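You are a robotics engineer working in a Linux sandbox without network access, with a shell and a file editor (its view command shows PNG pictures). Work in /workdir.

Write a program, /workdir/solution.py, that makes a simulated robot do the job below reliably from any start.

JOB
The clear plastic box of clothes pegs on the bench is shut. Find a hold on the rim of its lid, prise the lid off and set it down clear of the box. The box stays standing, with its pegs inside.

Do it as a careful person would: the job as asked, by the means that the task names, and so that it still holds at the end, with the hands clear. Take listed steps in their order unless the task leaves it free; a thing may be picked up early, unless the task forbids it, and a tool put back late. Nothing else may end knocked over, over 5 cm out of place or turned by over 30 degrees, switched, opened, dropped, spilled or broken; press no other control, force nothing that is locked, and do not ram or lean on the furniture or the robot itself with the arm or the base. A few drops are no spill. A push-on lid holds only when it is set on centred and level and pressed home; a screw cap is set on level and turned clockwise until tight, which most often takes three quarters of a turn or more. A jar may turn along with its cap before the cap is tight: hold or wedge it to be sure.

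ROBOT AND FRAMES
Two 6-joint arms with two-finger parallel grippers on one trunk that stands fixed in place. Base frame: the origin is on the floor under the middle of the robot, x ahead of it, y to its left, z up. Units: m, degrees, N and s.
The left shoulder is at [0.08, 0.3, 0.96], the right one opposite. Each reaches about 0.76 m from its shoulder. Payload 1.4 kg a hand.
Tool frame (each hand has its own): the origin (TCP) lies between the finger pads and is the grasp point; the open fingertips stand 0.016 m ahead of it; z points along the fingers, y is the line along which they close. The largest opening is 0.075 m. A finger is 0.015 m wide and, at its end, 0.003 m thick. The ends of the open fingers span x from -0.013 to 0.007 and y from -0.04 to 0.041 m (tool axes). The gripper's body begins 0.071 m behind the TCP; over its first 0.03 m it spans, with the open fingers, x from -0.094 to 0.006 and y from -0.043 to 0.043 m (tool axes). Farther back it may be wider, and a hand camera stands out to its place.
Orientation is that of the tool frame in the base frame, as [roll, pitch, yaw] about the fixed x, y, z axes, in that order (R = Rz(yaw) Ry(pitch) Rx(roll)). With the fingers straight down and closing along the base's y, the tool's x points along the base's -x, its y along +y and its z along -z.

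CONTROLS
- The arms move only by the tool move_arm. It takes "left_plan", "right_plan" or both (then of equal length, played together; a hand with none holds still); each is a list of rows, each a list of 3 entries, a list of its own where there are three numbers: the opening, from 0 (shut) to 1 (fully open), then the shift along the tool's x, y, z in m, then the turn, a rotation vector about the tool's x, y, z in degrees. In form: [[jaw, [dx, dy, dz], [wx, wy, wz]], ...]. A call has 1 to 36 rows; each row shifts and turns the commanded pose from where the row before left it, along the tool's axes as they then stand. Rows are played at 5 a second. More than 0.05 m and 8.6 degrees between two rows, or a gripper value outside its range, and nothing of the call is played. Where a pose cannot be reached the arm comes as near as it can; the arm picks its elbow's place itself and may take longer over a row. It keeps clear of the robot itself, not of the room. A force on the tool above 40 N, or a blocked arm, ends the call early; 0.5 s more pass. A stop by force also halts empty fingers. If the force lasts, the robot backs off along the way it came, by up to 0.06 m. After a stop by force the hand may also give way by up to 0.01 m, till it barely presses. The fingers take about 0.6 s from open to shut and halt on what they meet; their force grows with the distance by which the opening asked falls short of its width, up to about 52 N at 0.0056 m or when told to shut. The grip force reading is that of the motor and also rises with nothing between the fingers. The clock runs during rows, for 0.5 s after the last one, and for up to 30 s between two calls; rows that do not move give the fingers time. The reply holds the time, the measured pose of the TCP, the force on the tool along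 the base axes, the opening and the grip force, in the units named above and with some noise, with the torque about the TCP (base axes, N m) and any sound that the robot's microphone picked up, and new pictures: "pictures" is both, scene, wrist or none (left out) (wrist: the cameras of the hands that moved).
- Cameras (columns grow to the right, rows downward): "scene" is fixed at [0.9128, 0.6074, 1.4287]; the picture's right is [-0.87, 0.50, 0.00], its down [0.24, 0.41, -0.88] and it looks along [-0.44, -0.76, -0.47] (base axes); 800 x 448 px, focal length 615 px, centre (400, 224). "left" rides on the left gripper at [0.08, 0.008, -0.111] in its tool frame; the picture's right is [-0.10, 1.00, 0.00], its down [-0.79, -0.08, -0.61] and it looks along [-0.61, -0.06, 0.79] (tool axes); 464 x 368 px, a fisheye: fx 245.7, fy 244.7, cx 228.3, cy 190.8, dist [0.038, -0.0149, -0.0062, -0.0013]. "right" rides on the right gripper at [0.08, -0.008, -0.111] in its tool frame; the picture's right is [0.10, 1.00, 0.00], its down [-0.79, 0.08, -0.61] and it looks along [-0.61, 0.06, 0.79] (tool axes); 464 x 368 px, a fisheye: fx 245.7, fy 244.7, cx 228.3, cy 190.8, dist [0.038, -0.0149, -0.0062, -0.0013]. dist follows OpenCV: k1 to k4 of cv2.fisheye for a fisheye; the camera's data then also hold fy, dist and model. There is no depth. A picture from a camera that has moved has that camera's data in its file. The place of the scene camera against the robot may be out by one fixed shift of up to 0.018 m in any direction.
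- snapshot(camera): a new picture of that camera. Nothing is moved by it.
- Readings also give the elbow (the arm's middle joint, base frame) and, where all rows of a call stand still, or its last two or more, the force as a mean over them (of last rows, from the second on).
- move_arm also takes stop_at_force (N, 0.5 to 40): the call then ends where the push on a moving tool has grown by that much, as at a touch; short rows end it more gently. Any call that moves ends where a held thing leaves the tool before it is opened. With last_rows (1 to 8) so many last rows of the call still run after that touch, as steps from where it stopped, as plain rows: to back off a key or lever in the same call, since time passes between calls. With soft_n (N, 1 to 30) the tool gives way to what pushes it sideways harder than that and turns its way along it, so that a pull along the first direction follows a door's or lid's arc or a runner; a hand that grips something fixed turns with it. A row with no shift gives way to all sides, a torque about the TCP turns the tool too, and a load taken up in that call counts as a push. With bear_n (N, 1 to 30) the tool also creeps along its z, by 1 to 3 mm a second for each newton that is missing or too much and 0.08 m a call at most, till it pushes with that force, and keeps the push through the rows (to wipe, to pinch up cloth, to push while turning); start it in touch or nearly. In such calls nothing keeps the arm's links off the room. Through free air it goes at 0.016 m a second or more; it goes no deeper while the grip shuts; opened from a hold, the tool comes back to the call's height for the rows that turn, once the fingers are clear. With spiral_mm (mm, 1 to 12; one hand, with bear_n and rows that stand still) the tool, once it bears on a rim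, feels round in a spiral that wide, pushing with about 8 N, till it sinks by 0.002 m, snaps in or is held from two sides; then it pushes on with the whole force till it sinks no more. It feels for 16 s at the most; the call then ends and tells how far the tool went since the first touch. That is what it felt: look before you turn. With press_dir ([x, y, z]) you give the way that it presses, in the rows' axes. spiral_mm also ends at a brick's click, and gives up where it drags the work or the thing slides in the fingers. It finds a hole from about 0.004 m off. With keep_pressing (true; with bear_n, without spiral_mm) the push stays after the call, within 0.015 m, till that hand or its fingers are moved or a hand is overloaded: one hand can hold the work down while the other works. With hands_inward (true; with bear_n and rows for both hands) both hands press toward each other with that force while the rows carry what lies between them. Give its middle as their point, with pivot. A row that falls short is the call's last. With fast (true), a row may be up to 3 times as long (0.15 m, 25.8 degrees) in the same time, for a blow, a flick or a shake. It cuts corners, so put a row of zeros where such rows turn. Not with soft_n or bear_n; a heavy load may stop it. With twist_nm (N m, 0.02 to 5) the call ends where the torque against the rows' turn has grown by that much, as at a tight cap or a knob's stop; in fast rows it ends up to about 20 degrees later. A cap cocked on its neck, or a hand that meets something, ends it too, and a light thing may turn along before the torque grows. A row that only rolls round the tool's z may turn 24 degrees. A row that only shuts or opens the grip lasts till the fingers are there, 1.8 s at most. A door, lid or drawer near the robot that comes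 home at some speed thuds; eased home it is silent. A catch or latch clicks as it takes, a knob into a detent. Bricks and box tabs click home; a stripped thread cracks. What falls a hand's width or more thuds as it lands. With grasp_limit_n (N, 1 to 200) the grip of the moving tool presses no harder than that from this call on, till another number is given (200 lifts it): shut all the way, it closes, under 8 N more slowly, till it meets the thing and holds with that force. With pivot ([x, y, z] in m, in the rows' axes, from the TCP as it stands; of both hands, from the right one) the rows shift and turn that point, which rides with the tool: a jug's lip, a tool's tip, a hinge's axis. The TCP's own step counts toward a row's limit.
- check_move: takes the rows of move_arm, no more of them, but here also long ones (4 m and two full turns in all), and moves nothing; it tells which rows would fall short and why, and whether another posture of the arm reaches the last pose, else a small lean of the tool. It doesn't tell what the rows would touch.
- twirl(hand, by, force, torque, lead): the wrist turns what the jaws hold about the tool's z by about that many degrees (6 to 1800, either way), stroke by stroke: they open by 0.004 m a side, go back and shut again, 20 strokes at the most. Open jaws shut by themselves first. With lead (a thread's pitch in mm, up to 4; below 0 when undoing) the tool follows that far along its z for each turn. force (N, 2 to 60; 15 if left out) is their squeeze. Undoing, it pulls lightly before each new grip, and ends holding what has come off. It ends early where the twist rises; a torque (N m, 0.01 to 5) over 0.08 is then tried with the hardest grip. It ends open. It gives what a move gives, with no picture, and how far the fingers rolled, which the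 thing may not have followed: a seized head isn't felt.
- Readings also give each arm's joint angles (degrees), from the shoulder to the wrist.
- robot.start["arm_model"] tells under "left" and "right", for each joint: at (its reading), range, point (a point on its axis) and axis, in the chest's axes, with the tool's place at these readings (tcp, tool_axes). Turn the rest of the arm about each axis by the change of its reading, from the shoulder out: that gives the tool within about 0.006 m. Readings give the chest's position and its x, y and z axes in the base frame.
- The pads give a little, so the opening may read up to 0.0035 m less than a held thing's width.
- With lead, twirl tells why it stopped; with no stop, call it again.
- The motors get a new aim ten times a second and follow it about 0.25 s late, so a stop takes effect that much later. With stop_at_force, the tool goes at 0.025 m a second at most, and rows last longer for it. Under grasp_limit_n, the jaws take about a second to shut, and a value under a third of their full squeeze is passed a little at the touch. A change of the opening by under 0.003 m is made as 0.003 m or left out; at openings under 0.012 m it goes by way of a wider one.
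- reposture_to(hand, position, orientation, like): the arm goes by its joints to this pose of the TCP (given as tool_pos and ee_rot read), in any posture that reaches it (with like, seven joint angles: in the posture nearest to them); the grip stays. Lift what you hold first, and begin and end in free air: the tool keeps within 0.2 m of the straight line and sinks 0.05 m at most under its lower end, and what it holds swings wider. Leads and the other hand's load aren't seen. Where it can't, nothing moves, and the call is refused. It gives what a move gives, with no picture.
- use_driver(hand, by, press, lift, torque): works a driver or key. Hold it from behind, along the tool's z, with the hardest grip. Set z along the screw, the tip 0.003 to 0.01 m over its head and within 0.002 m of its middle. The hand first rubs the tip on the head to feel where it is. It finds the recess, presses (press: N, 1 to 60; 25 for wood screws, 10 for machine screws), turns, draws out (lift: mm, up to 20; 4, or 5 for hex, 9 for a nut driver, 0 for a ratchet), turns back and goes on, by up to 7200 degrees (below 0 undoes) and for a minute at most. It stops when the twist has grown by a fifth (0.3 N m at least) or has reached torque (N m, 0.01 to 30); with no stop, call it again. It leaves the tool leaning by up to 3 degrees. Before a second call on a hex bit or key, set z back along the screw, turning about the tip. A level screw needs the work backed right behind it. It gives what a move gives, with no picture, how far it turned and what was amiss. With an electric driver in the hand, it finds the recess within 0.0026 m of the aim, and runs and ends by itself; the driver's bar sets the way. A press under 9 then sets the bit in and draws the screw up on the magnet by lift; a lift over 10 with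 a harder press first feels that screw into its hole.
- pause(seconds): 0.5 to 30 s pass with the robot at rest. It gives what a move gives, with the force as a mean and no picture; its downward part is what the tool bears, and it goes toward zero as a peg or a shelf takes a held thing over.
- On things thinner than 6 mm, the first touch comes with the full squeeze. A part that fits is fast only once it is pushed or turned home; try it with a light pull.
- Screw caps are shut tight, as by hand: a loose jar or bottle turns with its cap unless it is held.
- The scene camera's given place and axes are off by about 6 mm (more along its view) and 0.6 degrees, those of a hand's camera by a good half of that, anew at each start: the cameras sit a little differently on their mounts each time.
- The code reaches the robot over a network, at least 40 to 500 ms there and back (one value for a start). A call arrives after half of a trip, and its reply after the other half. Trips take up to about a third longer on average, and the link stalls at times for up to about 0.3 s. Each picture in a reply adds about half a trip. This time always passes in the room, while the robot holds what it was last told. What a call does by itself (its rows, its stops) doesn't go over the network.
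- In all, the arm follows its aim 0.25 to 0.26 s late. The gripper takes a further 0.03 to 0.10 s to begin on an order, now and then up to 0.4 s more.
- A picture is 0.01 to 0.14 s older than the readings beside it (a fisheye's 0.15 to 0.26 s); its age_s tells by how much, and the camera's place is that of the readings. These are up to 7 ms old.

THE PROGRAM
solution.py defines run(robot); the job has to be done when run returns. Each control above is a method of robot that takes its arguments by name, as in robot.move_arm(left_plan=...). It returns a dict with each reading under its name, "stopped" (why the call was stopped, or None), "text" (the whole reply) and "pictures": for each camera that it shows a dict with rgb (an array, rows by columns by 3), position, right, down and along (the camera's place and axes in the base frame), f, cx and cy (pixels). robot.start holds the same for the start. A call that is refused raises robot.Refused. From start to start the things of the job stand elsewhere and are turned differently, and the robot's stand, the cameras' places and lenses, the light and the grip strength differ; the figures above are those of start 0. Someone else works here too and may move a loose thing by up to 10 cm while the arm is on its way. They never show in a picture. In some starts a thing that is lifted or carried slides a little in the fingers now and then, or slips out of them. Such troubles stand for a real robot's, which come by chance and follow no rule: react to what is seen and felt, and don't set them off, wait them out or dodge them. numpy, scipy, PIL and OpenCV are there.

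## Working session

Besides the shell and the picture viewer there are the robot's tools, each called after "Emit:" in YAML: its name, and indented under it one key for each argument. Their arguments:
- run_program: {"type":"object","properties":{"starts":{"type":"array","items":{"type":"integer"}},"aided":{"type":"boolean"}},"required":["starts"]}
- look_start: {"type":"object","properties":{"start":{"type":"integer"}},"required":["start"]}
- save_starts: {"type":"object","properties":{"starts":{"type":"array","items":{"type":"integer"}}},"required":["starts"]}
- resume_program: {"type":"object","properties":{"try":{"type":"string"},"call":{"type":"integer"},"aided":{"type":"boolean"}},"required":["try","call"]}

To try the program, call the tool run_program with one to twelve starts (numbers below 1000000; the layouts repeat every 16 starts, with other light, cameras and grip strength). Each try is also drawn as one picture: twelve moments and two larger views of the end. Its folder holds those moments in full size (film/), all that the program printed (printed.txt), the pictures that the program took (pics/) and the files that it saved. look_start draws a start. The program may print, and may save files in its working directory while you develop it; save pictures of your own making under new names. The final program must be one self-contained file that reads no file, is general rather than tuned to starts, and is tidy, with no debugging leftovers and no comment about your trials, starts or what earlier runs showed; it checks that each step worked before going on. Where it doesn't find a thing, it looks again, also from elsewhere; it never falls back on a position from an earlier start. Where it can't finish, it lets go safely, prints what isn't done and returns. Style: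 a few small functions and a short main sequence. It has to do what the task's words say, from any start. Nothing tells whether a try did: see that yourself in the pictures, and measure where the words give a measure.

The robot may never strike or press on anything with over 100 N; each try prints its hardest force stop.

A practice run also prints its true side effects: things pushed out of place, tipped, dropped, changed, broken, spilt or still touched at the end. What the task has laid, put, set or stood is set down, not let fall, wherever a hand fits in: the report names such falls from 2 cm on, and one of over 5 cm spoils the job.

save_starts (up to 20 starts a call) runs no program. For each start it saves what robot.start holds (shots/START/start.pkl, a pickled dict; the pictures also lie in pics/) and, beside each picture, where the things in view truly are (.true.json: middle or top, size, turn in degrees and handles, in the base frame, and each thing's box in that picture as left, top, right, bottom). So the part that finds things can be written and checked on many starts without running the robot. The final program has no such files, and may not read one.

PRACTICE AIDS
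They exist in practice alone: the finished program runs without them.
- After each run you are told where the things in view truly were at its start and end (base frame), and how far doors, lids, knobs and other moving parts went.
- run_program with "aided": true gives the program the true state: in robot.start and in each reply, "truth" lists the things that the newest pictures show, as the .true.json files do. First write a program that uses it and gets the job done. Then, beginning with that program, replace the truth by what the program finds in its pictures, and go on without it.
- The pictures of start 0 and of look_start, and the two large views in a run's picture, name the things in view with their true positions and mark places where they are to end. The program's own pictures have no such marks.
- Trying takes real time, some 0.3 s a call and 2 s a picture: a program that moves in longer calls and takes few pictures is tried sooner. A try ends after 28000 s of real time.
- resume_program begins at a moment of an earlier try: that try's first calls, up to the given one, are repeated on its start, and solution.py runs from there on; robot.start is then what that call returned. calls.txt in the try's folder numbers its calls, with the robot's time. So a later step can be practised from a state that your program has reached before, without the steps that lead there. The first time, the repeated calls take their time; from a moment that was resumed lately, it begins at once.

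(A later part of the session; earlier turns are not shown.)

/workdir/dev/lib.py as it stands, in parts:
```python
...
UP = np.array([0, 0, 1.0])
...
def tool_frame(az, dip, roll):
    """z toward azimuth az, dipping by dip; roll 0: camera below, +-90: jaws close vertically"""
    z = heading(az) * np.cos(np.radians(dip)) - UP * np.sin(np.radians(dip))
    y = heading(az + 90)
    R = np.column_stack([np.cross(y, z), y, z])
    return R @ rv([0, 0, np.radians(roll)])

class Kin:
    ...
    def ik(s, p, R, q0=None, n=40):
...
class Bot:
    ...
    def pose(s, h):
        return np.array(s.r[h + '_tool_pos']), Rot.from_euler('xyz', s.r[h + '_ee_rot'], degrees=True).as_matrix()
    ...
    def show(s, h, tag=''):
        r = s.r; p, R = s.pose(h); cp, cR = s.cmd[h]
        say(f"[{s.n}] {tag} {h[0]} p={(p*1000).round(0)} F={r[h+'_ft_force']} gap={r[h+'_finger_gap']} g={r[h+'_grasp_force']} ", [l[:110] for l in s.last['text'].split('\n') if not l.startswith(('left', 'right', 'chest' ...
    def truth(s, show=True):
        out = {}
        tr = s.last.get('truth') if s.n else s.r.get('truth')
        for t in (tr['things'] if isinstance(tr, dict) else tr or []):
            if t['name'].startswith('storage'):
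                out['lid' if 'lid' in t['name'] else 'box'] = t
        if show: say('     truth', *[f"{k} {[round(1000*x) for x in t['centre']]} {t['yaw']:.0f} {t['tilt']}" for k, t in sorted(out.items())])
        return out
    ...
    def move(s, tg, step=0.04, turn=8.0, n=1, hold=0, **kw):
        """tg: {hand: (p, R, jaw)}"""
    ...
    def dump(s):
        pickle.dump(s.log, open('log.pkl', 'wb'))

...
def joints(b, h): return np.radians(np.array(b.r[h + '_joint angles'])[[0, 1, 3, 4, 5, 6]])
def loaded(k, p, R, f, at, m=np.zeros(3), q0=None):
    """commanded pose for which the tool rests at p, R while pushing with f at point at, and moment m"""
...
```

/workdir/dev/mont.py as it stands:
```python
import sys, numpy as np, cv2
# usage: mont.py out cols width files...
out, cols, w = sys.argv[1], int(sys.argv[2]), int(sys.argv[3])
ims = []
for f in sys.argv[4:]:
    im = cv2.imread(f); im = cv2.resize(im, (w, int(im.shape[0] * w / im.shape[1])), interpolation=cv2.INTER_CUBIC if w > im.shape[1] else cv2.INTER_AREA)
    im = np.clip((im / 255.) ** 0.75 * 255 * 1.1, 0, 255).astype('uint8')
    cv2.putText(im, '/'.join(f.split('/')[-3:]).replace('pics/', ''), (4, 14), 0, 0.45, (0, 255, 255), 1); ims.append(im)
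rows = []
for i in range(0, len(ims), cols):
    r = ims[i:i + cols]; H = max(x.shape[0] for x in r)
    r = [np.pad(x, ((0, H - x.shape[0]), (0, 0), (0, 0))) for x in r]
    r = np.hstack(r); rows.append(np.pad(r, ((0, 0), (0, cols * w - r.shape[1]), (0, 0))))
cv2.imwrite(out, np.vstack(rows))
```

View /workdir/pics/v.png

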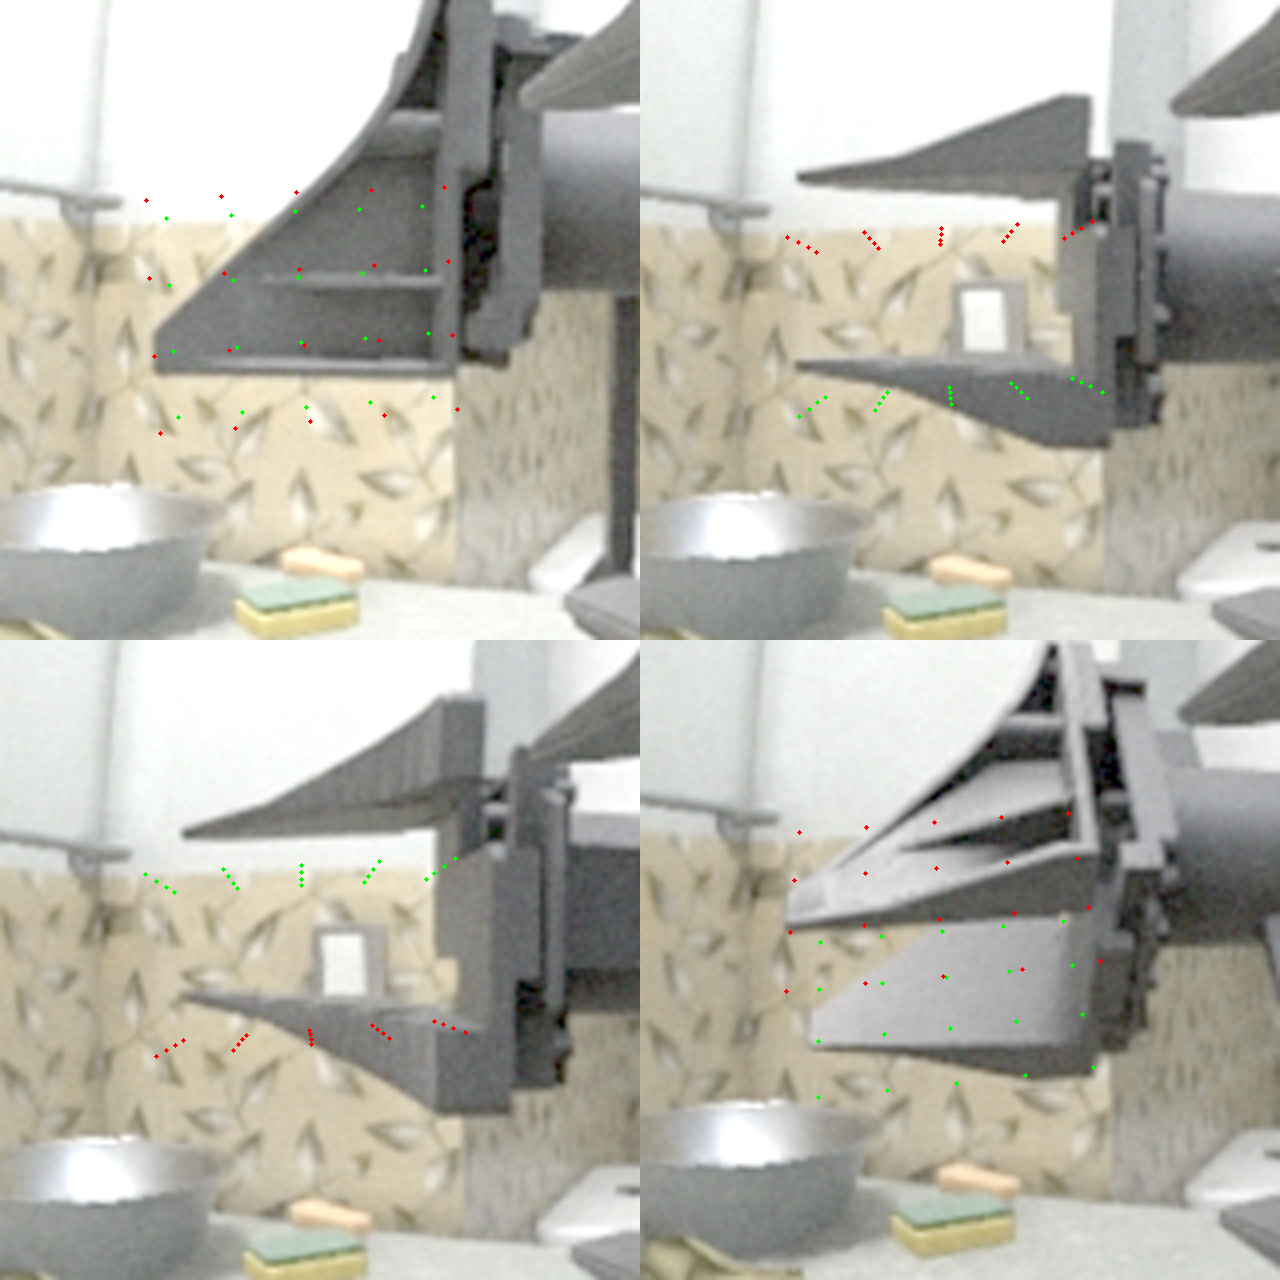

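```bash
cd /workdir; cat dev/lib.py; ls dev runs
```

```text
import numpy as np, cv2, pickle
from scipy.spatial.transform import Rotation as Rot
from scipy.optimize import least_squares
np.set_printoptions(precision=4, suppress=True, linewidth=150)
UP = np.array([0, 0, 1.0])

def rv(v): return Rot.from_rotvec(v).as_matrix()
def logr(R): return Rot.from_matrix(R).as_rotvec()
def unit(v): return np.asarray(v, float) / np.linalg.norm(v)
def heading(deg): return np.array([np.cos(np.radians(deg)), np.sin(np.radians(deg)), 0])
def tool_frame(az, dip, roll):
    """z toward azimuth az, dipping by dip; roll 0: camera below, +-90: jaws close vertically"""
    z = heading(az) * np.cos(np.radians(dip)) - UP * np.sin(np.radians(dip))
    y = heading(az + 90)
    R = np.column_stack([np.cross(y, z), y, z])
    return R @ rv([0, 0, np.radians(roll)])

class Kin:
    def __init__(s, start, side):
        m = start['arm_model'][side]
        s.idx = [0, 1, 3, 4, 5, 6]
        s.at = np.radians(np.array(m['at'])[s.idx]); s.rng = np.radians(np.array(m['range'])[s.idx])
        A = np.array(start['chest axes']).T; c = np.array(start['chest position'])
        s.pt = np.array(m['point'])[s.idx] @ A.T + c; s.ax = np.array(m['axis'])[s.idx] @ A.T
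        s.ax /= np.linalg.norm(s.ax, axis=1)[:, None]
        s.tcp = A @ m['tcp'] + c; s.R0 = Rot.from_matrix(A @ np.array(m['tool_axes']).T).as_matrix()
    def fk(s, q):
        R = np.eye(3); t = np.zeros(3); P = []; Ax = []
        Rs = Rot.from_rotvec(s.ax * (q - s.at)[:, None]).as_matrix()
        for i in range(6):
            P.append(R @ s.pt[i] + t); Ax.append(R @ s.ax[i])
            t = t + R @ (s.pt[i] - Rs[i] @ s.pt[i]); R = R @ Rs[i]
        return R @ s.tcp + t, R @ s.R0, np.array(P), np.array(Ax)
    def ik(s, p, R, q0=None, n=40):
        q = (s.at if q0 is None else q0).copy()
        for _ in range(n):
            pp, RR, P, Ax = s.fk(q)
            e = np.r_[p - pp, 0.2 * logr(R @ RR.T)]
            if np.linalg.norm(e) < 1e-4: break
            J = np.vstack([np.cross(Ax, pp - P).T, 0.2 * Ax.T])
            dq = np.linalg.solve(J.T @ J + 1e-4 * np.eye(6), J.T @ e)
            q = np.clip(q + dq * min(1, 0.4 / np.abs(dq).max()), s.rng[:, 0], s.rng[:, 1])
        return q, np.linalg.norm(e)

def say(*a):
    with open('say.txt', 'a') as f: print(*a, file=f)

class Bot:
    def __init__(s, robot):
        s.robot = robot; s.r = dict(robot.start); s.cmd = {}; s.jaw = {}; s.n = 0; s.log = []
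        for h in ('left', 'right'):
            s.cmd[h] = s.pose(h); s.jaw[h] = min(1.0, s.r[h + '_finger_gap'] / 0.075)
    def pose(s, h):
        return np.array(s.r[h + '_tool_pos']), Rot.from_euler('xyz', s.r[h + '_ee_rot'], degrees=True).as_matrix()
    def note(s, r, tag=''):
        s.r.update(r); s.n += 1; s.last = r
        s.log.append({k: v for k, v in r.items()})
        return r
    def show(s, h, tag=''):
        r = s.r; p, R = s.pose(h); cp, cR = s.cmd[h]
        say(f"[{s.n}] {tag} {h[0]} p={(p*1000).round(0)} F={r[h+'_ft_force']} gap={r[h+'_finger_gap']} g={r[h+'_grasp_force']} ", [l[:110] for l in s.last['text'].split('\n') if not l.startswith(('left', 'right', 'chest', 'time_s', 'stops so'))] or '')
    def truth(s, show=True):
        out = {}
        tr = s.last.get('truth') if s.n else s.r.get('truth')
        for t in (tr['things'] if isinstance(tr, dict) else tr or []):
            if t['name'].startswith('storage'):
                out['lid' if 'lid' in t['name'] else 'box'] = t
        if show: say('     truth', *[f"{k} {[round(1000*x) for x in t['centre']]} {t['yaw']:.0f} {t['tilt']}" for k, t in sorted(out.items())])
        return out
    def rows(s, h, p, R, jaw, n):
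        p0, R0 = s.cmd[h]; w = logr(R0.T @ R) / n; rows = []
        for i in range(n):
            Ri = R0 @ rv(w * i)
            rows.append([float(jaw), (Ri.T @ (p - p0) / n).tolist(), np.degrees(w).tolist()])
        return rows
    def move(s, tg, step=0.04, turn=8.0, n=1, hold=0, **kw):
        """tg: {hand: (p, R, jaw)}"""
        T = {}
        for h, (p, R, j) in tg.items():
            T[h] = (s.cmd[h][0] if p is None else np.array(p, float), s.cmd[h][1] if R is None else R, s.jaw[h] if j is None else j)
            n = max(n, int(np.ceil(np.linalg.norm(T[h][0] - s.cmd[h][0]) / step)), int(np.ceil(np.degrees(np.linalg.norm(logr(s.cmd[h][1].T @ T[h][1]))) / turn)))
        plans = {h + '_plan': s.rows(h, *T[h], n) + [[float(T[h][2]), [0, 0, 0], [0, 0, 0]]] * hold for h in T}
        r = s.note(s.robot.move_arm(**plans, **kw))
        for h in T:
            s.cmd[h] = s.pose(h) if r['stopped'] else T[h][:2]; s.jaw[h] = T[h][2]
        return r
    def dump(s):
        pickle.dump(s.log, open('log.pkl', 'wb'))

KP = np.array([80, 80, 80, 10, 10, 10.])
def joints(b, h): return np.radians(np.array(b.r[h + '_joint angles'])[[0, 1, 3, 4, 5, 6]])
def loaded(k, p, R, f, at, m=np.zeros(3), q0=None):
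    """commanded pose for which the tool rests at p, R while pushing with f at point at, and moment m"""
    q, e = k.ik(p, R, q0)
    pp, RR, P, Ax = k.fk(q)
    tau = np.cross(Ax, at - P) @ f + Ax @ m
    qc = q + tau / KP
    if e > 1e-3 or (qc < k.rng[:, 0]).any() or (qc > k.rng[:, 1]).any(): say('LIMIT', e, np.degrees(q).round(), np.degrees(qc).round())
    return k.fk(qc)[:2]
dev:
e1.py
e10.py
e2.py
e3.py
e4.py
e5.py
e6.py
e7.py
e8.py
e9.py
last.sh
lib.py
mk.sh
mont.py

runs:
002_start15
003_start15
004_start15
005_start15
006_start15
007_start15
008_start15
009_start15
010_start15
011_start15
012_start15
013_start15
014_start13
```

```bash
cd /workdir; cat dev/e8.py; echo ------; cat dev/e9.py; echo -----; cat dev/e10.py; cat dev/mk.sh dev/last.sh; ls runs/013_start15 runs/013_start15/*; cat shots/15/pics/*scene*.true.json | head -c 2500
```

```text
def run(robot):
    b = Bot(robot); A = 'right'; B = 'left'
    kA, kB = Kin(robot.start, A), Kin(robot.start, B)
    Y = np.array([0, 1., 0]); X = np.array([1., 0, 0])
    RA = tool_frame(50, 0, -68); RB = tool_frame(-35, 5, 90)
    tipA = np.array([0.512, -0.077, 0.93]); pB = np.array([0.474, 0.136, 0.957])
    up = -RA[:, 1]
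    def tcpA(gap): return tipA - RA @ [-0.007, 0, 0.016] + up * gap / 2
    b.move({A: ([0.38, -0.3, 1.0], tool_frame(0, 55, 0), 0.1), B: ([0.38, 0.3, 1.0], tool_frame(0, 55, 0), 0.6)})
    b.move({A: (tcpA(0.007) - 0.06 * Y, RA, 0.1), B: (pB - 0.06 * RB[:, 2], RB, 0.6)})
    b.move({A: (tcpA(0.007) - 0.005 * Y, RA, 0.1), B: (pB, RB, 0.6)}, step=0.01, pictures='wrist'); b.show(A, 'in'); b.show(B); b.truth()
    b.move({B: (None, None, 0)}, n=3, hold=2, pictures='wrist'); b.show(B, 'pinch'); b.truth()
    pB, RB = b.pose(B)
    def sq(N, gap, D=0, pics='wrist', n=4):
        f = N * unit((pB - tipA) * [1, 1, 0])
        a = loaded(kA, tcpA(gap), RA, f - D * UP, tipA, q0=joints(b, A)); c = loaded(kB, pB, RB, -f - 4 * UP, pB, q0=joints(b, B))
        b.move({A: (*a, gap / 0.075), B: (*c, 0)}, step=0.005, n=n, hold=2, pictures=pics); b.show(A, f'N{N} D{D} gap{gap}')
        if pics != 'none': b.show(B); b.truth()
    sq(6, 0.0075)
    sq(14, 0.0075)
    for D in (2, 4, 6, 8, 10, 12):
        sq(14, 0.0075, D, pics='none')
    b.dump()
------
def run(robot):
    b = Bot(robot); A = 'right'; B = 'left'; b.jaw[B] = 0
    st = pickle.loads(ST) if 'arm_model' not in robot.start else robot.start
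    kA, kB = Kin(st, A), Kin(st, B)
    Y = np.array([0, 1., 0]); X = np.array([1., 0, 0])
    RA = tool_frame(48, 5, -71)
    tipA = np.array([0.518, -0.071, 0.885])
    up = -RA[:, 1]
    def tcpA(gap): return tipA - RA @ [-0.007, 0, 0.016] + up * gap / 2
    b.move({A: (tcpA(0.055) - 0.025 * Y, RA, 0.055 / 0.075)}, step=0.02)
    b.move({A: (tcpA(0.055) - 0.003 * Y, RA, None)}, step=0.01, pictures='wrist'); b.show(A, 'in'); b.truth()
    pB, RB = b.pose(B)
    def sq(N, gap, U=0, pics='wrist', n=4):
        f = N * unit((pB - tipA) * [1, 1, 0])
        a = loaded(kA, tcpA(gap), RA, f + U * UP, tipA, q0=joints(b, A)); c = loaded(kB, pB, RB, -f - (2 + 0.35 * N) * UP, pB, q0=joints(b, B))
        b.move({A: (*a, gap / 0.075), B: (*c, 0)}, step=0.01, n=n, hold=2, pictures=pics); b.show(A, f'N{N} U{U} gap{gap} lean {np.degrees(np.arcsin(b.pose(A)[1][1,1])):.1f}')
        if pics != 'none': b.show(B); b.truth()
    sq(8, 0.055, pics='none')
    sq(24, 0.055)
    for U in (0, 5, 9, 12, 15):
        sq(24, 0.075, U)
    b.dump()
-----
def run(robot):
    b = Bot(robot); A = 'right'; B = 'left'
    b.move({A: ([0.38, -0.3, 1.02], tool_frame(0, 50, 0), 1), B: ([0.38, 0.3, 1.02], tool_frame(0, 50, 0), 1.0)})
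    b.move({A: ([0.52, -0.1, 1.12], tool_frame(30, 0, 0), 0.6), B: ([0.44, 0.16, 1.12], tool_frame(-45, 0, 90), 1)})
    for roll in (0, 90, -90, 45):
        R = tool_frame(30, 0, roll)
        b.move({A: (np.array([0.58, 0.06, 1.12]) + R[:, 0] * 0.02, R, 0.6 if roll else 0.6)}, hold=2)
        b.note(robot.snapshot(camera='left'))
    b.move({A: ([0.45, -0.3, 1.05], tool_frame(0, 40, 0), 0), B: ([0.38, 0.3, 1.02], tool_frame(0, 50, 0), 1.0)})
    b.dump()
#!/bin/bash
cd /workdir/dev; cat "$@" > /workdir/solution.py
#!/bin/bash
cd /workdir; d=$(ls -d runs/* | tail -1); echo $d; cat $d/say.txt | sed 's/  */ /g; s/stop=None//'
runs/013_start15/calls.txt
runs/013_start15/film.png
runs/013_start15/log.pkl
runs/013_start15/printed.txt
runs/013_start15/say.txt
runs/013_start15/solution.py

runs/013_start15:
calls.txt
film
film.png
log.pkl
pics
printed.txt
say.txt
solution.py

runs/013_start15/film:
00_0s.png
01_0s.png
02_5s.png
03_5s.png
04_11s.png
05_11s.png
06_18s.png
07_18s.png
08_24s.png
09_24s.png
10_28s.png
11_28s.png

runs/013_start15/pics:
005_left.json
005_left.png
008_right.json
008_right.png
010_left.json
010_left.png
010_right.json
010_right.png
012_left.json
012_left.png
012_right.json
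012_right.png
013_left.json
013_left.png
013_right.json
013_right.png
014_left.json
014_left.png
014_right.json
014_right.png
016_left.json
016_left.png
016_right.json
016_right.png
017_left.json
017_left.png
017_right.json
017_right.png
{"time_s": 0.0, "things": [{"name": "storage box", "centre": [0.56, 0.026, 0.897], "size": [0.17, 0.222, 0.124], "yaw": 0.0, "tilt": 0, "foot_top_z": [0.835, 0.959], "box": [394, 143, 486, 242]}, {"name": "peg jaw", "centre": [0.509, 0.079, 0.844], "moves": "turns", "axis": [0.03, 0.0, 1.0], "pivot": [0.512, 0.075, 0.839], "now": -0.0, "shut_open": [0.0, 14.0], "box": [405, 193, 420, 210]}, {"name": "clothes peg", "centre": [0.514, 0.075, 0.844], "size": [0.072, 0.009, 0.01], "yaw": 93.0, "tilt": 2, "foot_top_z": [0.839, 0.85]}, {"name": "peg jaw", "centre": [0.533, 0.073, 0.844], "moves": "turns", "axis": [0.03, 0.0, 1.0], "pivot": [0.536, 0.069, 0.839], "now": -0.0, "shut_open": [0.0, 14.0]}, {"name": "clothes peg", "centre": [0.538, 0.069, 0.844], "size": [0.072, 0.009, 0.01], "yaw": 91.0, "tilt": 2, "foot_top_z": [0.839, 0.85], "box": [415, 188, 430, 206]}, {"name": "peg jaw", "centre": [0.557, 0.076, 0.844], "moves": "turns", "axis": [0.03, 0.0, 1.0], "pivot": [0.56, 0.072, 0.839], "now": -0.0, "shut_open": [0.0, 14.0], "box": [419, 185, 434, 204]}, {"name": "clothes peg", "centre": [0.562, 0.072, 0.844], "size": [0.072, 0.009, 0.01], "yaw": 89.0, "tilt": 2, "foot_top_z": [0.839, 0.85], "box": [424, 185, 437, 203]}, {"name": "peg jaw", "centre": [0.581, 0.079, 0.844], "moves": "turns", "axis": [0.03, 0.0, 1.0], "pivot": [0.584, 0.075, 0.839], "now": -0.0, "shut_open": [0.0, 14.0], "box": [427, 180, 440, 198]}, {"name": "clothes peg", "centre": [0.586, 0.075, 0.844], "size": [0.072, 0.009, 0.01], "yaw": 87.0, "tilt": 2, "foot_top_z":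 [0.839, 0.85]}, {"name": "peg jaw", "centre": [0.508, -0.018, 0.844], "moves": "turns", "axis": [0.03, 0.0, 1.0], "pivot": [0.512, -0.023, 0.839], "now": -0.0, "shut_open": [0.0, 14.0], "box": [425, 216, 440, 236]}, {"name": "clothes peg", "centre": [0.514, -0.023, 0.844], "size": [0.072, 0.009, 0.01], "yaw": 87.0, "tilt": 2, "foot_top_z": [0.839, 0.85]}, {"name": "peg jaw", "centre": [0.605, 0.073, 0.844], "moves": "turns", "axis": [0.03, 0.0, 1.0], "pivot": [0.608, 0.069, 0.839], "now": -0.0, "shut_open": [0.0, 14.0], "box": [434, 179, 448, 198]}, {"name": "clothes peg", "centre": [0.61, 0.068, 0.844], "size": [0.072, 0.009, 0.01], "yaw": 85.0, "tilt": 2, "foot_top_z": [0.839, 0.85]}, {"name": "peg jaw", "centre": [0.532, -0.016, 0.844], "moves": "turns", "axis": [0.03, 0.0, 1.0], "pivot": [0.536, -0.02, 0.839], "now": -0.0, "shut_open": [0.0, 14.0]}, {"name": "clothes peg", "centre": [0.538, -0.02, 0.844], "size": [0.07
```

View /workdir/start0/pics/000_scene.png

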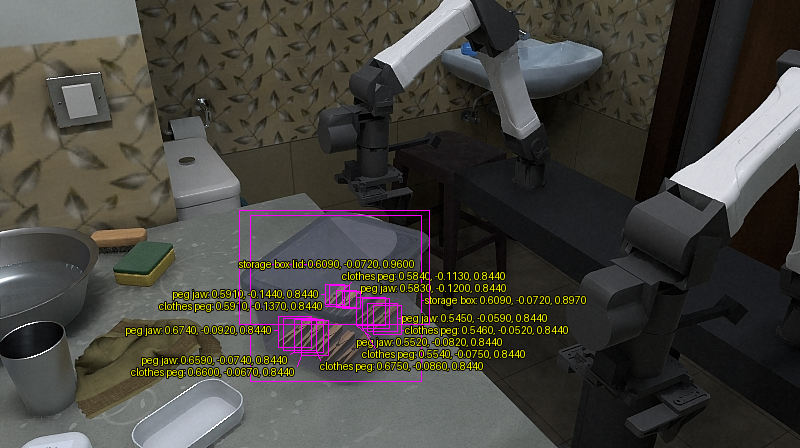

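```bash
cd /workdir/dev; cat > e11.py <<'EOF'
def run(robot):
    b = Bot(robot); A = 'right'; B = 'left'
    kA, kB = Kin(robot.start, A), Kin(robot.start, B)
    RA = tool_frame(40, 5, -90); RB = tool_frame(-35, 50, 0)
    pA = np.array([0.474, -0.084, 0.957])
    def tcpB(x, y, z=0.963): return np.array([x, y, z]) - RB[:, 2] * 0.016
    b.move({A: ([0.38, -0.3, 1.0], tool_frame(0, 55, 0), 0.6), B: ([0.38, 0.3, 1.0], tool_frame(0, 55, 0), 0)})
    b.move({A: (pA - 0.06 * RA[:, 2], RA, 0.6), B: (tcpB(0.52, 0.1, 1.03), RB, 0)})
    b.move({A: (pA, RA, 0.6), B: (tcpB(0.52, -0.02, 1.0), RB, 0)}, step=0.01, pictures='wrist'); b.show(A, 'in'); b.show(B); b.truth()
    b.move({A: (None, None, 0)}, n=3, hold=2, pictures='both'); b.show(A, 'pinch'); b.truth()
    pA, RA = b.pose(A)
    for (x, y), Fs in (((0.51, -0.035), (8, 14, 18, 21, 24)), ((0.56, 0.026), (6, 10, 14, 17)), ((0.60, 0.08), (3, 6, 9))):
        b.move({A: (pA, RA, 0), B: (tcpB(x, y, 0.985), RB, 0)}, step=0.02)
        b.move({B: (tcpB(x, y), RB, 0)}, step=0.01)
        pB = b.pose(B)[0]
        for F in (0,) + Fs:
            a = loaded(kA, pA, RA, F * UP, pA, q0=joints(b, A)); c = loaded(kB, pB, RB, -32 * UP, pB + RB[:, 2] * 0.016, q0=joints(b, B))
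            b.move({A: (*a, 0), B: (*c, 0)}, step=0.012, n=3, hold=3, pictures='scene' if F == Fs[-1] else 'none'); b.show(A, f'F{F}'); b.show(B)
        b.truth()
        b.move({A: (pA, RA, 0)}, step=0.02)
        b.move({B: (tcpB(x, y, 0.985), RB, 0)}, step=0.02)
    b.dump()
EOF
./mk.sh lib.py e11.py
cat > chk.py <<'EOF'
import pickle,sys
exec(open('/workdir/dev/lib.py').read())
def load(n): return pickle.load(open(f'/workdir/shots/{n}/start.pkl','rb'))
EOF
python3 - <<'EOF'
exec(open('/workdir/dev/chk.py').read())
st=load(15); kA,kB=Kin(st,'right'),Kin(st,'left')
RA = tool_frame(40, 5, -90); RB = tool_frame(-35, 50, 0)
pA = np.array([0.474, -0.084, 0.957])
for p in (pA,pA-0.06*RA[:,2]):
    q,e=kA.ik(p,RA); print(np.degrees(q).round(),e)
for x,y in ((0.51,-0.035),(0.56,0.026),(0.6,0.08)):
    q,e=kB.ik(np.array([x,y,0.975]),RB); print(np.degrees(q).round(),e)
print(np.degrees(kA.rng))
EOF
```

```text
[ 29.  21. 148. -74.  79. -91.] 6.2708978046839304e-06
[ 26.  12. 161. -78.  76. -91.] 2.2389313083854932e-05
[37. 40. 58. 42. 91.  1.] 4.83803068194285e-06
[28. 43. 53. 44. 85. -6.] 5.749749406727959e-05
[ 20.  49.  42.  50.  81. -11.] 9.642305688733465e-06
[[-148.  173.]
 [ -88.  118.]
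 [   2.  175.]
 [ -88.   88.]
 [   2.  178.]
 [-118.  118.]]
```

Emit:
run_program:
  starts: [15]
  aided: true

```text
start 15: the program ran to its end; ended at 76 s after 31 calls; force stops 0; side effects: peg box/cap is still touched; picture: runs/015_start15/film.png
truly, at the start (base frame, m): storage box middle [0.56, 0.026, 0.897], turned 0.0 degrees; peg jaw middle [0.509, 0.079, 0.844], turned to -0.0 degrees (shut 0.0, open 14.0); clothes peg middle [0.514, 0.075, 0.844], turned 93.0 degrees; peg jaw middle [0.533, 0.073, 0.844], turned to -0.0 degrees (shut 0.0, open 14.0); clothes peg middle [0.538, 0.069, 0.844], turned 91.0 degrees; peg jaw middle [0.557, 0.076, 0.844], turned to -0.0 degrees (shut 0.0, open 14.0); clothes peg middle [0.562, 0.072, 0.844], turned 89.0 degrees; peg jaw middle [0.581, 0.079, 0.844], turned to -0.0 degrees (shut 0.0, open 14.0); clothes peg middle [0.586, 0.075, 0.844], turned 87.0 degrees; peg jaw middle [0.508, -0.018, 0.844], turned to -0.0 degrees (shut 0.0, open 14.0); clothes peg middle [0.514, -0.023, 0.844], turned 87.0 degrees; peg jaw middle [0.605, 0.073, 0.844], turned to -0.0 degrees (shut 0.0, open 14.0); clothes peg middle [0.61, 0.068, 0.844], turned 85.0 degrees; peg jaw middle [0.532, -0.016, 0.844], turned to -0.0 degrees (shut 0.0, open 14.0); clothes peg middle [0.538, -0.02, 0.844], turned 93.0 degrees; storage box lid middle [0.56, 0.026, 0.96], turned 0.0 degrees
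truly, at the end (base frame, m): storage box middle [0.537, 0.027, 0.897], turned 0.0 degrees; storage box lid middle [0.537, 0.026, 0.96], turned 0.0 degrees; peg jaw middle [0.485, -0.018, 0.844], turned to -0.0 degrees (shut 0.0, open 14.0); clothes peg middle [0.49, -0.023, 0.844], turned 86.0 degrees; peg jaw middle [0.509, -0.015, 0.844], turned to -0.0 degrees (shut 0.0, open 14.0); clothes peg middle [0.514, -0.02, 0.844], turned 93.0 degrees; peg jaw middle [0.533, -0.012, 0.844], turned to -0.0 degrees (shut 0.0, open 14.0); clothes peg middle [0.539, -0.017, 0.844], turned 91.0 degrees; peg jaw middle [0.557, -0.018, 0.844], turned to -0.0 degrees (shut 0.0, open 14.0); clothes peg middle [0.563, -0.023, 0.844], turned 89.0 degrees; peg jaw middle [0.582, -0.015, 0.844], turned to -0.0 degrees (shut 0.0, open 14.0); clothes peg middle [0.588, 0.069, 0.844], turned 85.0 degrees; peg jaw middle [0.583, 0.074, 0.844], turned to -0.0 degrees (shut 0.0, open 14.0); clothes peg middle [0.564, 0.075, 0.844], turned 87.0 degrees; peg jaw middle [0.558, 0.08, 0.844], turned to -0.0 degrees (shut 0.0, open 14.0); clothes peg middle [0.587, -0.02, 0.844], turned 87.0 degrees
truly, parts that move: peg jaw turns from 0 (shut) to 14 (open) degrees: -0 at the start, -0 to -0 on the way, -0 at the end; peg jaw turns from 0 (shut) to 14 (open) degrees: -0 at the start, -0 to -0 on the way, -0 at the end; peg jaw turns from 0 (shut) to 14 (open) degrees: -0 at the start, -0 to -0 on the way, -0 at the end; peg jaw turns from 0 (shut) to 14 (open) degrees: -0 at the start, -0 to -0 on the way, -0 at the end; peg jaw turns from 0 (shut) to 14 (open) degrees: -0 at the start, -0 to -0 on the way, -0 at the end; peg jaw turns from 0 (shut) to 14 (open) degrees: -0 at the start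, -0 to -0 on the way, -0 at the end; peg jaw turns from 0 (shut) to 14 (open) degrees: -0 at the start, -0 to -0 on the way, -0 at the end; peg jaw turns from 0 (shut) to 14 (open) degrees: -0 at the start, -0 to -0 on the way, -0 at the end
```

```bash
cd /workdir; dev/last.sh
```

```text
runs/015_start15
[3] in r p=[472. -85. 958.] F=[-3.2, -4.3, 3.2] gap=0.0451 g=0.1 
[3] l p=[ 512. -13. 1014.] F=[-9.1, 6.9, -4.9] gap=0.0 g=41.2 
 truth box [560, 26, 897] 0 0 lid [560, 26, 960] 0 0
[4] pinch r p=[473. -85. 958.] F=[-2.1, -1.5, 2.7] gap=0.0129 g=54.5 
 truth box [560, 26, 898] 0 1 lid [560, 26, 961] 0 1
[7] F0 r p=[471. -84. 955.] F=[-0.3, -0.1, 0.3] gap=0.0131 g=55.3 ['stopped in row 21 (left hand): the arm was blocked; the commanded pose is now the measured one']
[7] l p=[503. -28. 980.] F=[-2.1, 1.7, 1.9] gap=0.0 g=41.3 ['stopped in row 21 (left hand): the arm was blocked; the commanded pose is now the measured one']
[8] F8 r p=[470. -84. 955.] F=[-1.3, -0.9, -0.3] gap=0.0129 g=55.3 ['stopped in row 22 (left hand): the arm was blocked; the commanded pose is now the measured one']
[8] l p=[506. -31. 982.] F=[-1.8, 0.2, 1.4] gap=0.0 g=40.9 ['stopped in row 22 (left hand): the arm was blocked; the commanded pose is now the measured one']
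LIMIT 2.3347458804653034e-05 [ 29. 21. 148. -74. 79. -91.] [ 29. 17. 144. -94. 79. -94.]
[9] F14 r p=[465. -83. 959.] F=[-0.1, 2.6, -14.2] gap=0.0129 g=55.0 
[9] l p=[490. -19. 970.] F=[5.2, -3.7, 21.8] gap=0.0 g=41.5 
LIMIT 8.769574983742611e-05 [ 29. 21. 148. -74. 79. -91.] [ 29. 15. 144. -100. 79. -95.]
[10] F18 r p=[465. -83. 959.] F=[0.1, 2.8, -15.6] gap=0.0131 g=54.7 
[10] l p=[489. -19. 970.] F=[3.4, -2.5, 21.0] gap=0.0 g=40.9 
LIMIT 3.1904523666374986e-07 [ 29. 21. 148. -74. 79. -91.] [ 29. 14. 143. -104. 79. -96.]
[11] F21 r p=[464. -83. 960.] F=[0.4, 2.7, -17.6] gap=0.0131 g=55.2 
[11] l p=[489. -19. 970.] F=[4.5, -2.8, 21.1] gap=0.0 g=41.0 
LIMIT 4.554500029873527e-07 [ 29. 21. 148. -74. 79. -91.] [ 29. 14. 142. -108. 79. -97.]
[12] F24 r p=[464. -83. 960.] F=[-4.0, -0.8, -14.3] gap=0.0131 g=55.1 
[12] l p=[488. -19. 970.] F=[2.5, -2.5, 21.9] gap=0.0 g=41.2 
 truth box [549, 31, 897] -1 0 lid [549, 31, 960] -1 0
[17] F0 r p=[443. -87. 950.] F=[-5.5, -2.5, 8.9] gap=0.0133 g=55.4 
[17] l p=[496. 62. 975.] F=[0.1, 0.1, 16.9] gap=0.0 g=41.3 
[18] F6 r p=[445. -86. 954.] F=[-7.1, -4.3, 4.3] gap=0.0133 g=54.5 
[18] l p=[496. 62. 975.] F=[-0.3, 0.7, 17.0] gap=0.0 g=41.2 
LIMIT 1.4247031964759508e-05 [ 29. 21. 148. -74. 79. -91.] [ 29. 18. 145. -89. 79. -93.]
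[19] F10 r p=[450. -87. 956.] F=[-8.2, -3.9, -0.4] gap=0.0133 g=54.7 
[19] l p=[497. 63. 975.] F=[-0.3, 0.3, 16.2] gap=0.0 g=40.7 
LIMIT 1.146797575223635e-05 [ 29. 21. 148. -74. 79. -91.] [ 29. 17. 144. -94. 79. -94.]
[20] F14 r p=[452. -87. 958.] F=[-7.8, -2.4, -4.7] gap=0.0131 g=54.8 
[20] l p=[498. 63. 975.] F=[0.7, -0.3, 15.9] gap=0.0 g=41.0 
LIMIT 1.0350128791712588e-05 [ 29. 21. 148. -74. 79. -91.] [ 29. 16. 144. -98. 79. -95.]
[21] F17 r p=[457. -85. 963.] F=[-5.5, -3.1, -3.0] gap=0.0131 g=55.0 
[21] l p=[498. 66. 977.] F=[-0.4, -0.1, 16.6] gap=0.0 g=41.3 
 truth box [540, 29, 900] 1 2 lid [540, 31, 962] 1 2
[26] F0 r p=[447. -87. 951.] F=[-2.8, 0.6, 9.3] gap=0.0133 g=55.8 
[26] l p=[538. 108. 974.] F=[-1.4, 0.4, 16.1] gap=0.0 g=41.3 
[27] F3 r p=[447. -87. 953.] F=[-2.8, -1.9, 6.1] gap=0.0131 g=55.2 
[27] l p=[538. 108. 974.] F=[-1.2, 1.5, 15.5] gap=0.0 g=40.9 
[28] F6 r p=[448. -87. 954.] F=[-5.9, -2.2, 4.0] gap=0.0131 g=55.1 
[28] l p=[538. 108. 974.] F=[-1.4, 0.2, 15.6] gap=0.0 g=41.1 
[29] F9 r p=[450. -87. 955.] F=[-6.8, -3.2, 1.8] gap=0.0131 g=55.0 
[29] l p=[538. 108. 973.] F=[-0.7, 1.1, 16.5] gap=0.0 g=41.5 
 truth box [537, 26, 897] 0 0 lid [537, 26, 960] 0 0
```

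```bash
cd /workdir
python3 - <<'EOF'
import json,glob,pickle
for n in range(16):
    t=json.load(open(glob.glob(f'shots/{n}/pics/*scene*.true.json')[0]))
    b=[x for x in t['things'] if x['name']=='storage box'][0]
    st=pickle.load(open(f'shots/{n}/start.pkl','rb'))
    print(n,b['centre'],b['yaw'], st['chest position'])
EOF
```

```text
0 [0.609, -0.072, 0.897] 122.0 [0.0001, 0.0001, 0.9599]
1 [0.616, 0.006, 0.897] -15.0 [-0.0, -0.0001, 0.96]
2 [0.59, 0.149, 0.897] 104.0 [0.0001, -0.0002, 0.96]
3 [0.564, -0.076, 0.897] -11.0 [-0.0001, -0.0, 0.9599]
4 [0.586, -0.089, 0.897] 112.0 [0.0, -0.0001, 0.9601]
5 [0.583, -0.004, 0.897] -119.0 [-0.0, 0.0001, 0.96]
6 [0.601, -0.016, 0.897] -70.0 [0.0001, 0.0001, 0.96]
7 [0.665, -0.1, 0.897] -93.0 [-0.0, 0.0001, 0.96]
8 [0.581, 0.037, 0.897] -166.0 [-0.0001, -0.0, 0.9599]
9 [0.583, 0.19, 0.897] -33.0 [-0.0002, 0.0, 0.9599]
10 [0.617, -0.063, 0.897] 98.0 [0.0, 0.0001, 0.9599]
11 [0.663, -0.084, 0.897] -87.0 [0.0001, -0.0, 0.9599]
12 [0.593, 0.051, 0.897] -151.0 [-0.0, -0.0002, 0.96]
13 [0.597, 0.148, 0.897] 178.0 [-0.0, 0.0002, 0.9599]
14 [0.605, -0.108, 0.897] -38.0 [-0.0001, -0.0001, 0.9602]
15 [0.56, 0.026, 0.897] 0.0 [-0.0001, 0.0, 0.9601]
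```

```bash
cd /workdir; ls runs/015_start15/pics; python3 dev/mont.py /tmp/m.png 2 700 runs/015_start15/pics/003_right.png runs/015_start15/pics/004_right.png
```

```text
000_left.json
000_left.png
000_right.json
000_right.png
000_scene.json
000_scene.png
004_left.json
004_left.png
004_right.json
004_right.png
005_right.json
005_right.png
005_scene.json
005_scene.png
016_scene.json
016_scene.png
028_scene.json
028_scene.png
038_scene.json
038_scene.png[ WARN:0@0.006] global loadsave.cpp:275 findDecoder imread_('runs/015_start15/pics/003_right.png'): can't open/read file: check file path/integrity
Traceback (most recent call last):
  File "/workdir/dev/mont.py", line 6, in <module>
    im = cv2.imread(f); im = cv2.resize(im, (w, int(im.shape[0] * w / im.shape[1])), interpolation=cv2.INTER_CUBIC if w > im.shape[1] else cv2.INTER_AREA)
                                                    ^^^^^^^^
AttributeError: 'NoneType' object has no attribute 'shape'
```

View /tmp/m.png

```text
The path /tmp/m.png does not exist. Please provide a valid path.
```

```bash
cd /workdir; python3 dev/mont.py /tmp/m.png 2 800 runs/015_start15/pics/004_right.png runs/015_start15/pics/005_right.png
```

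```text
(no output)
```

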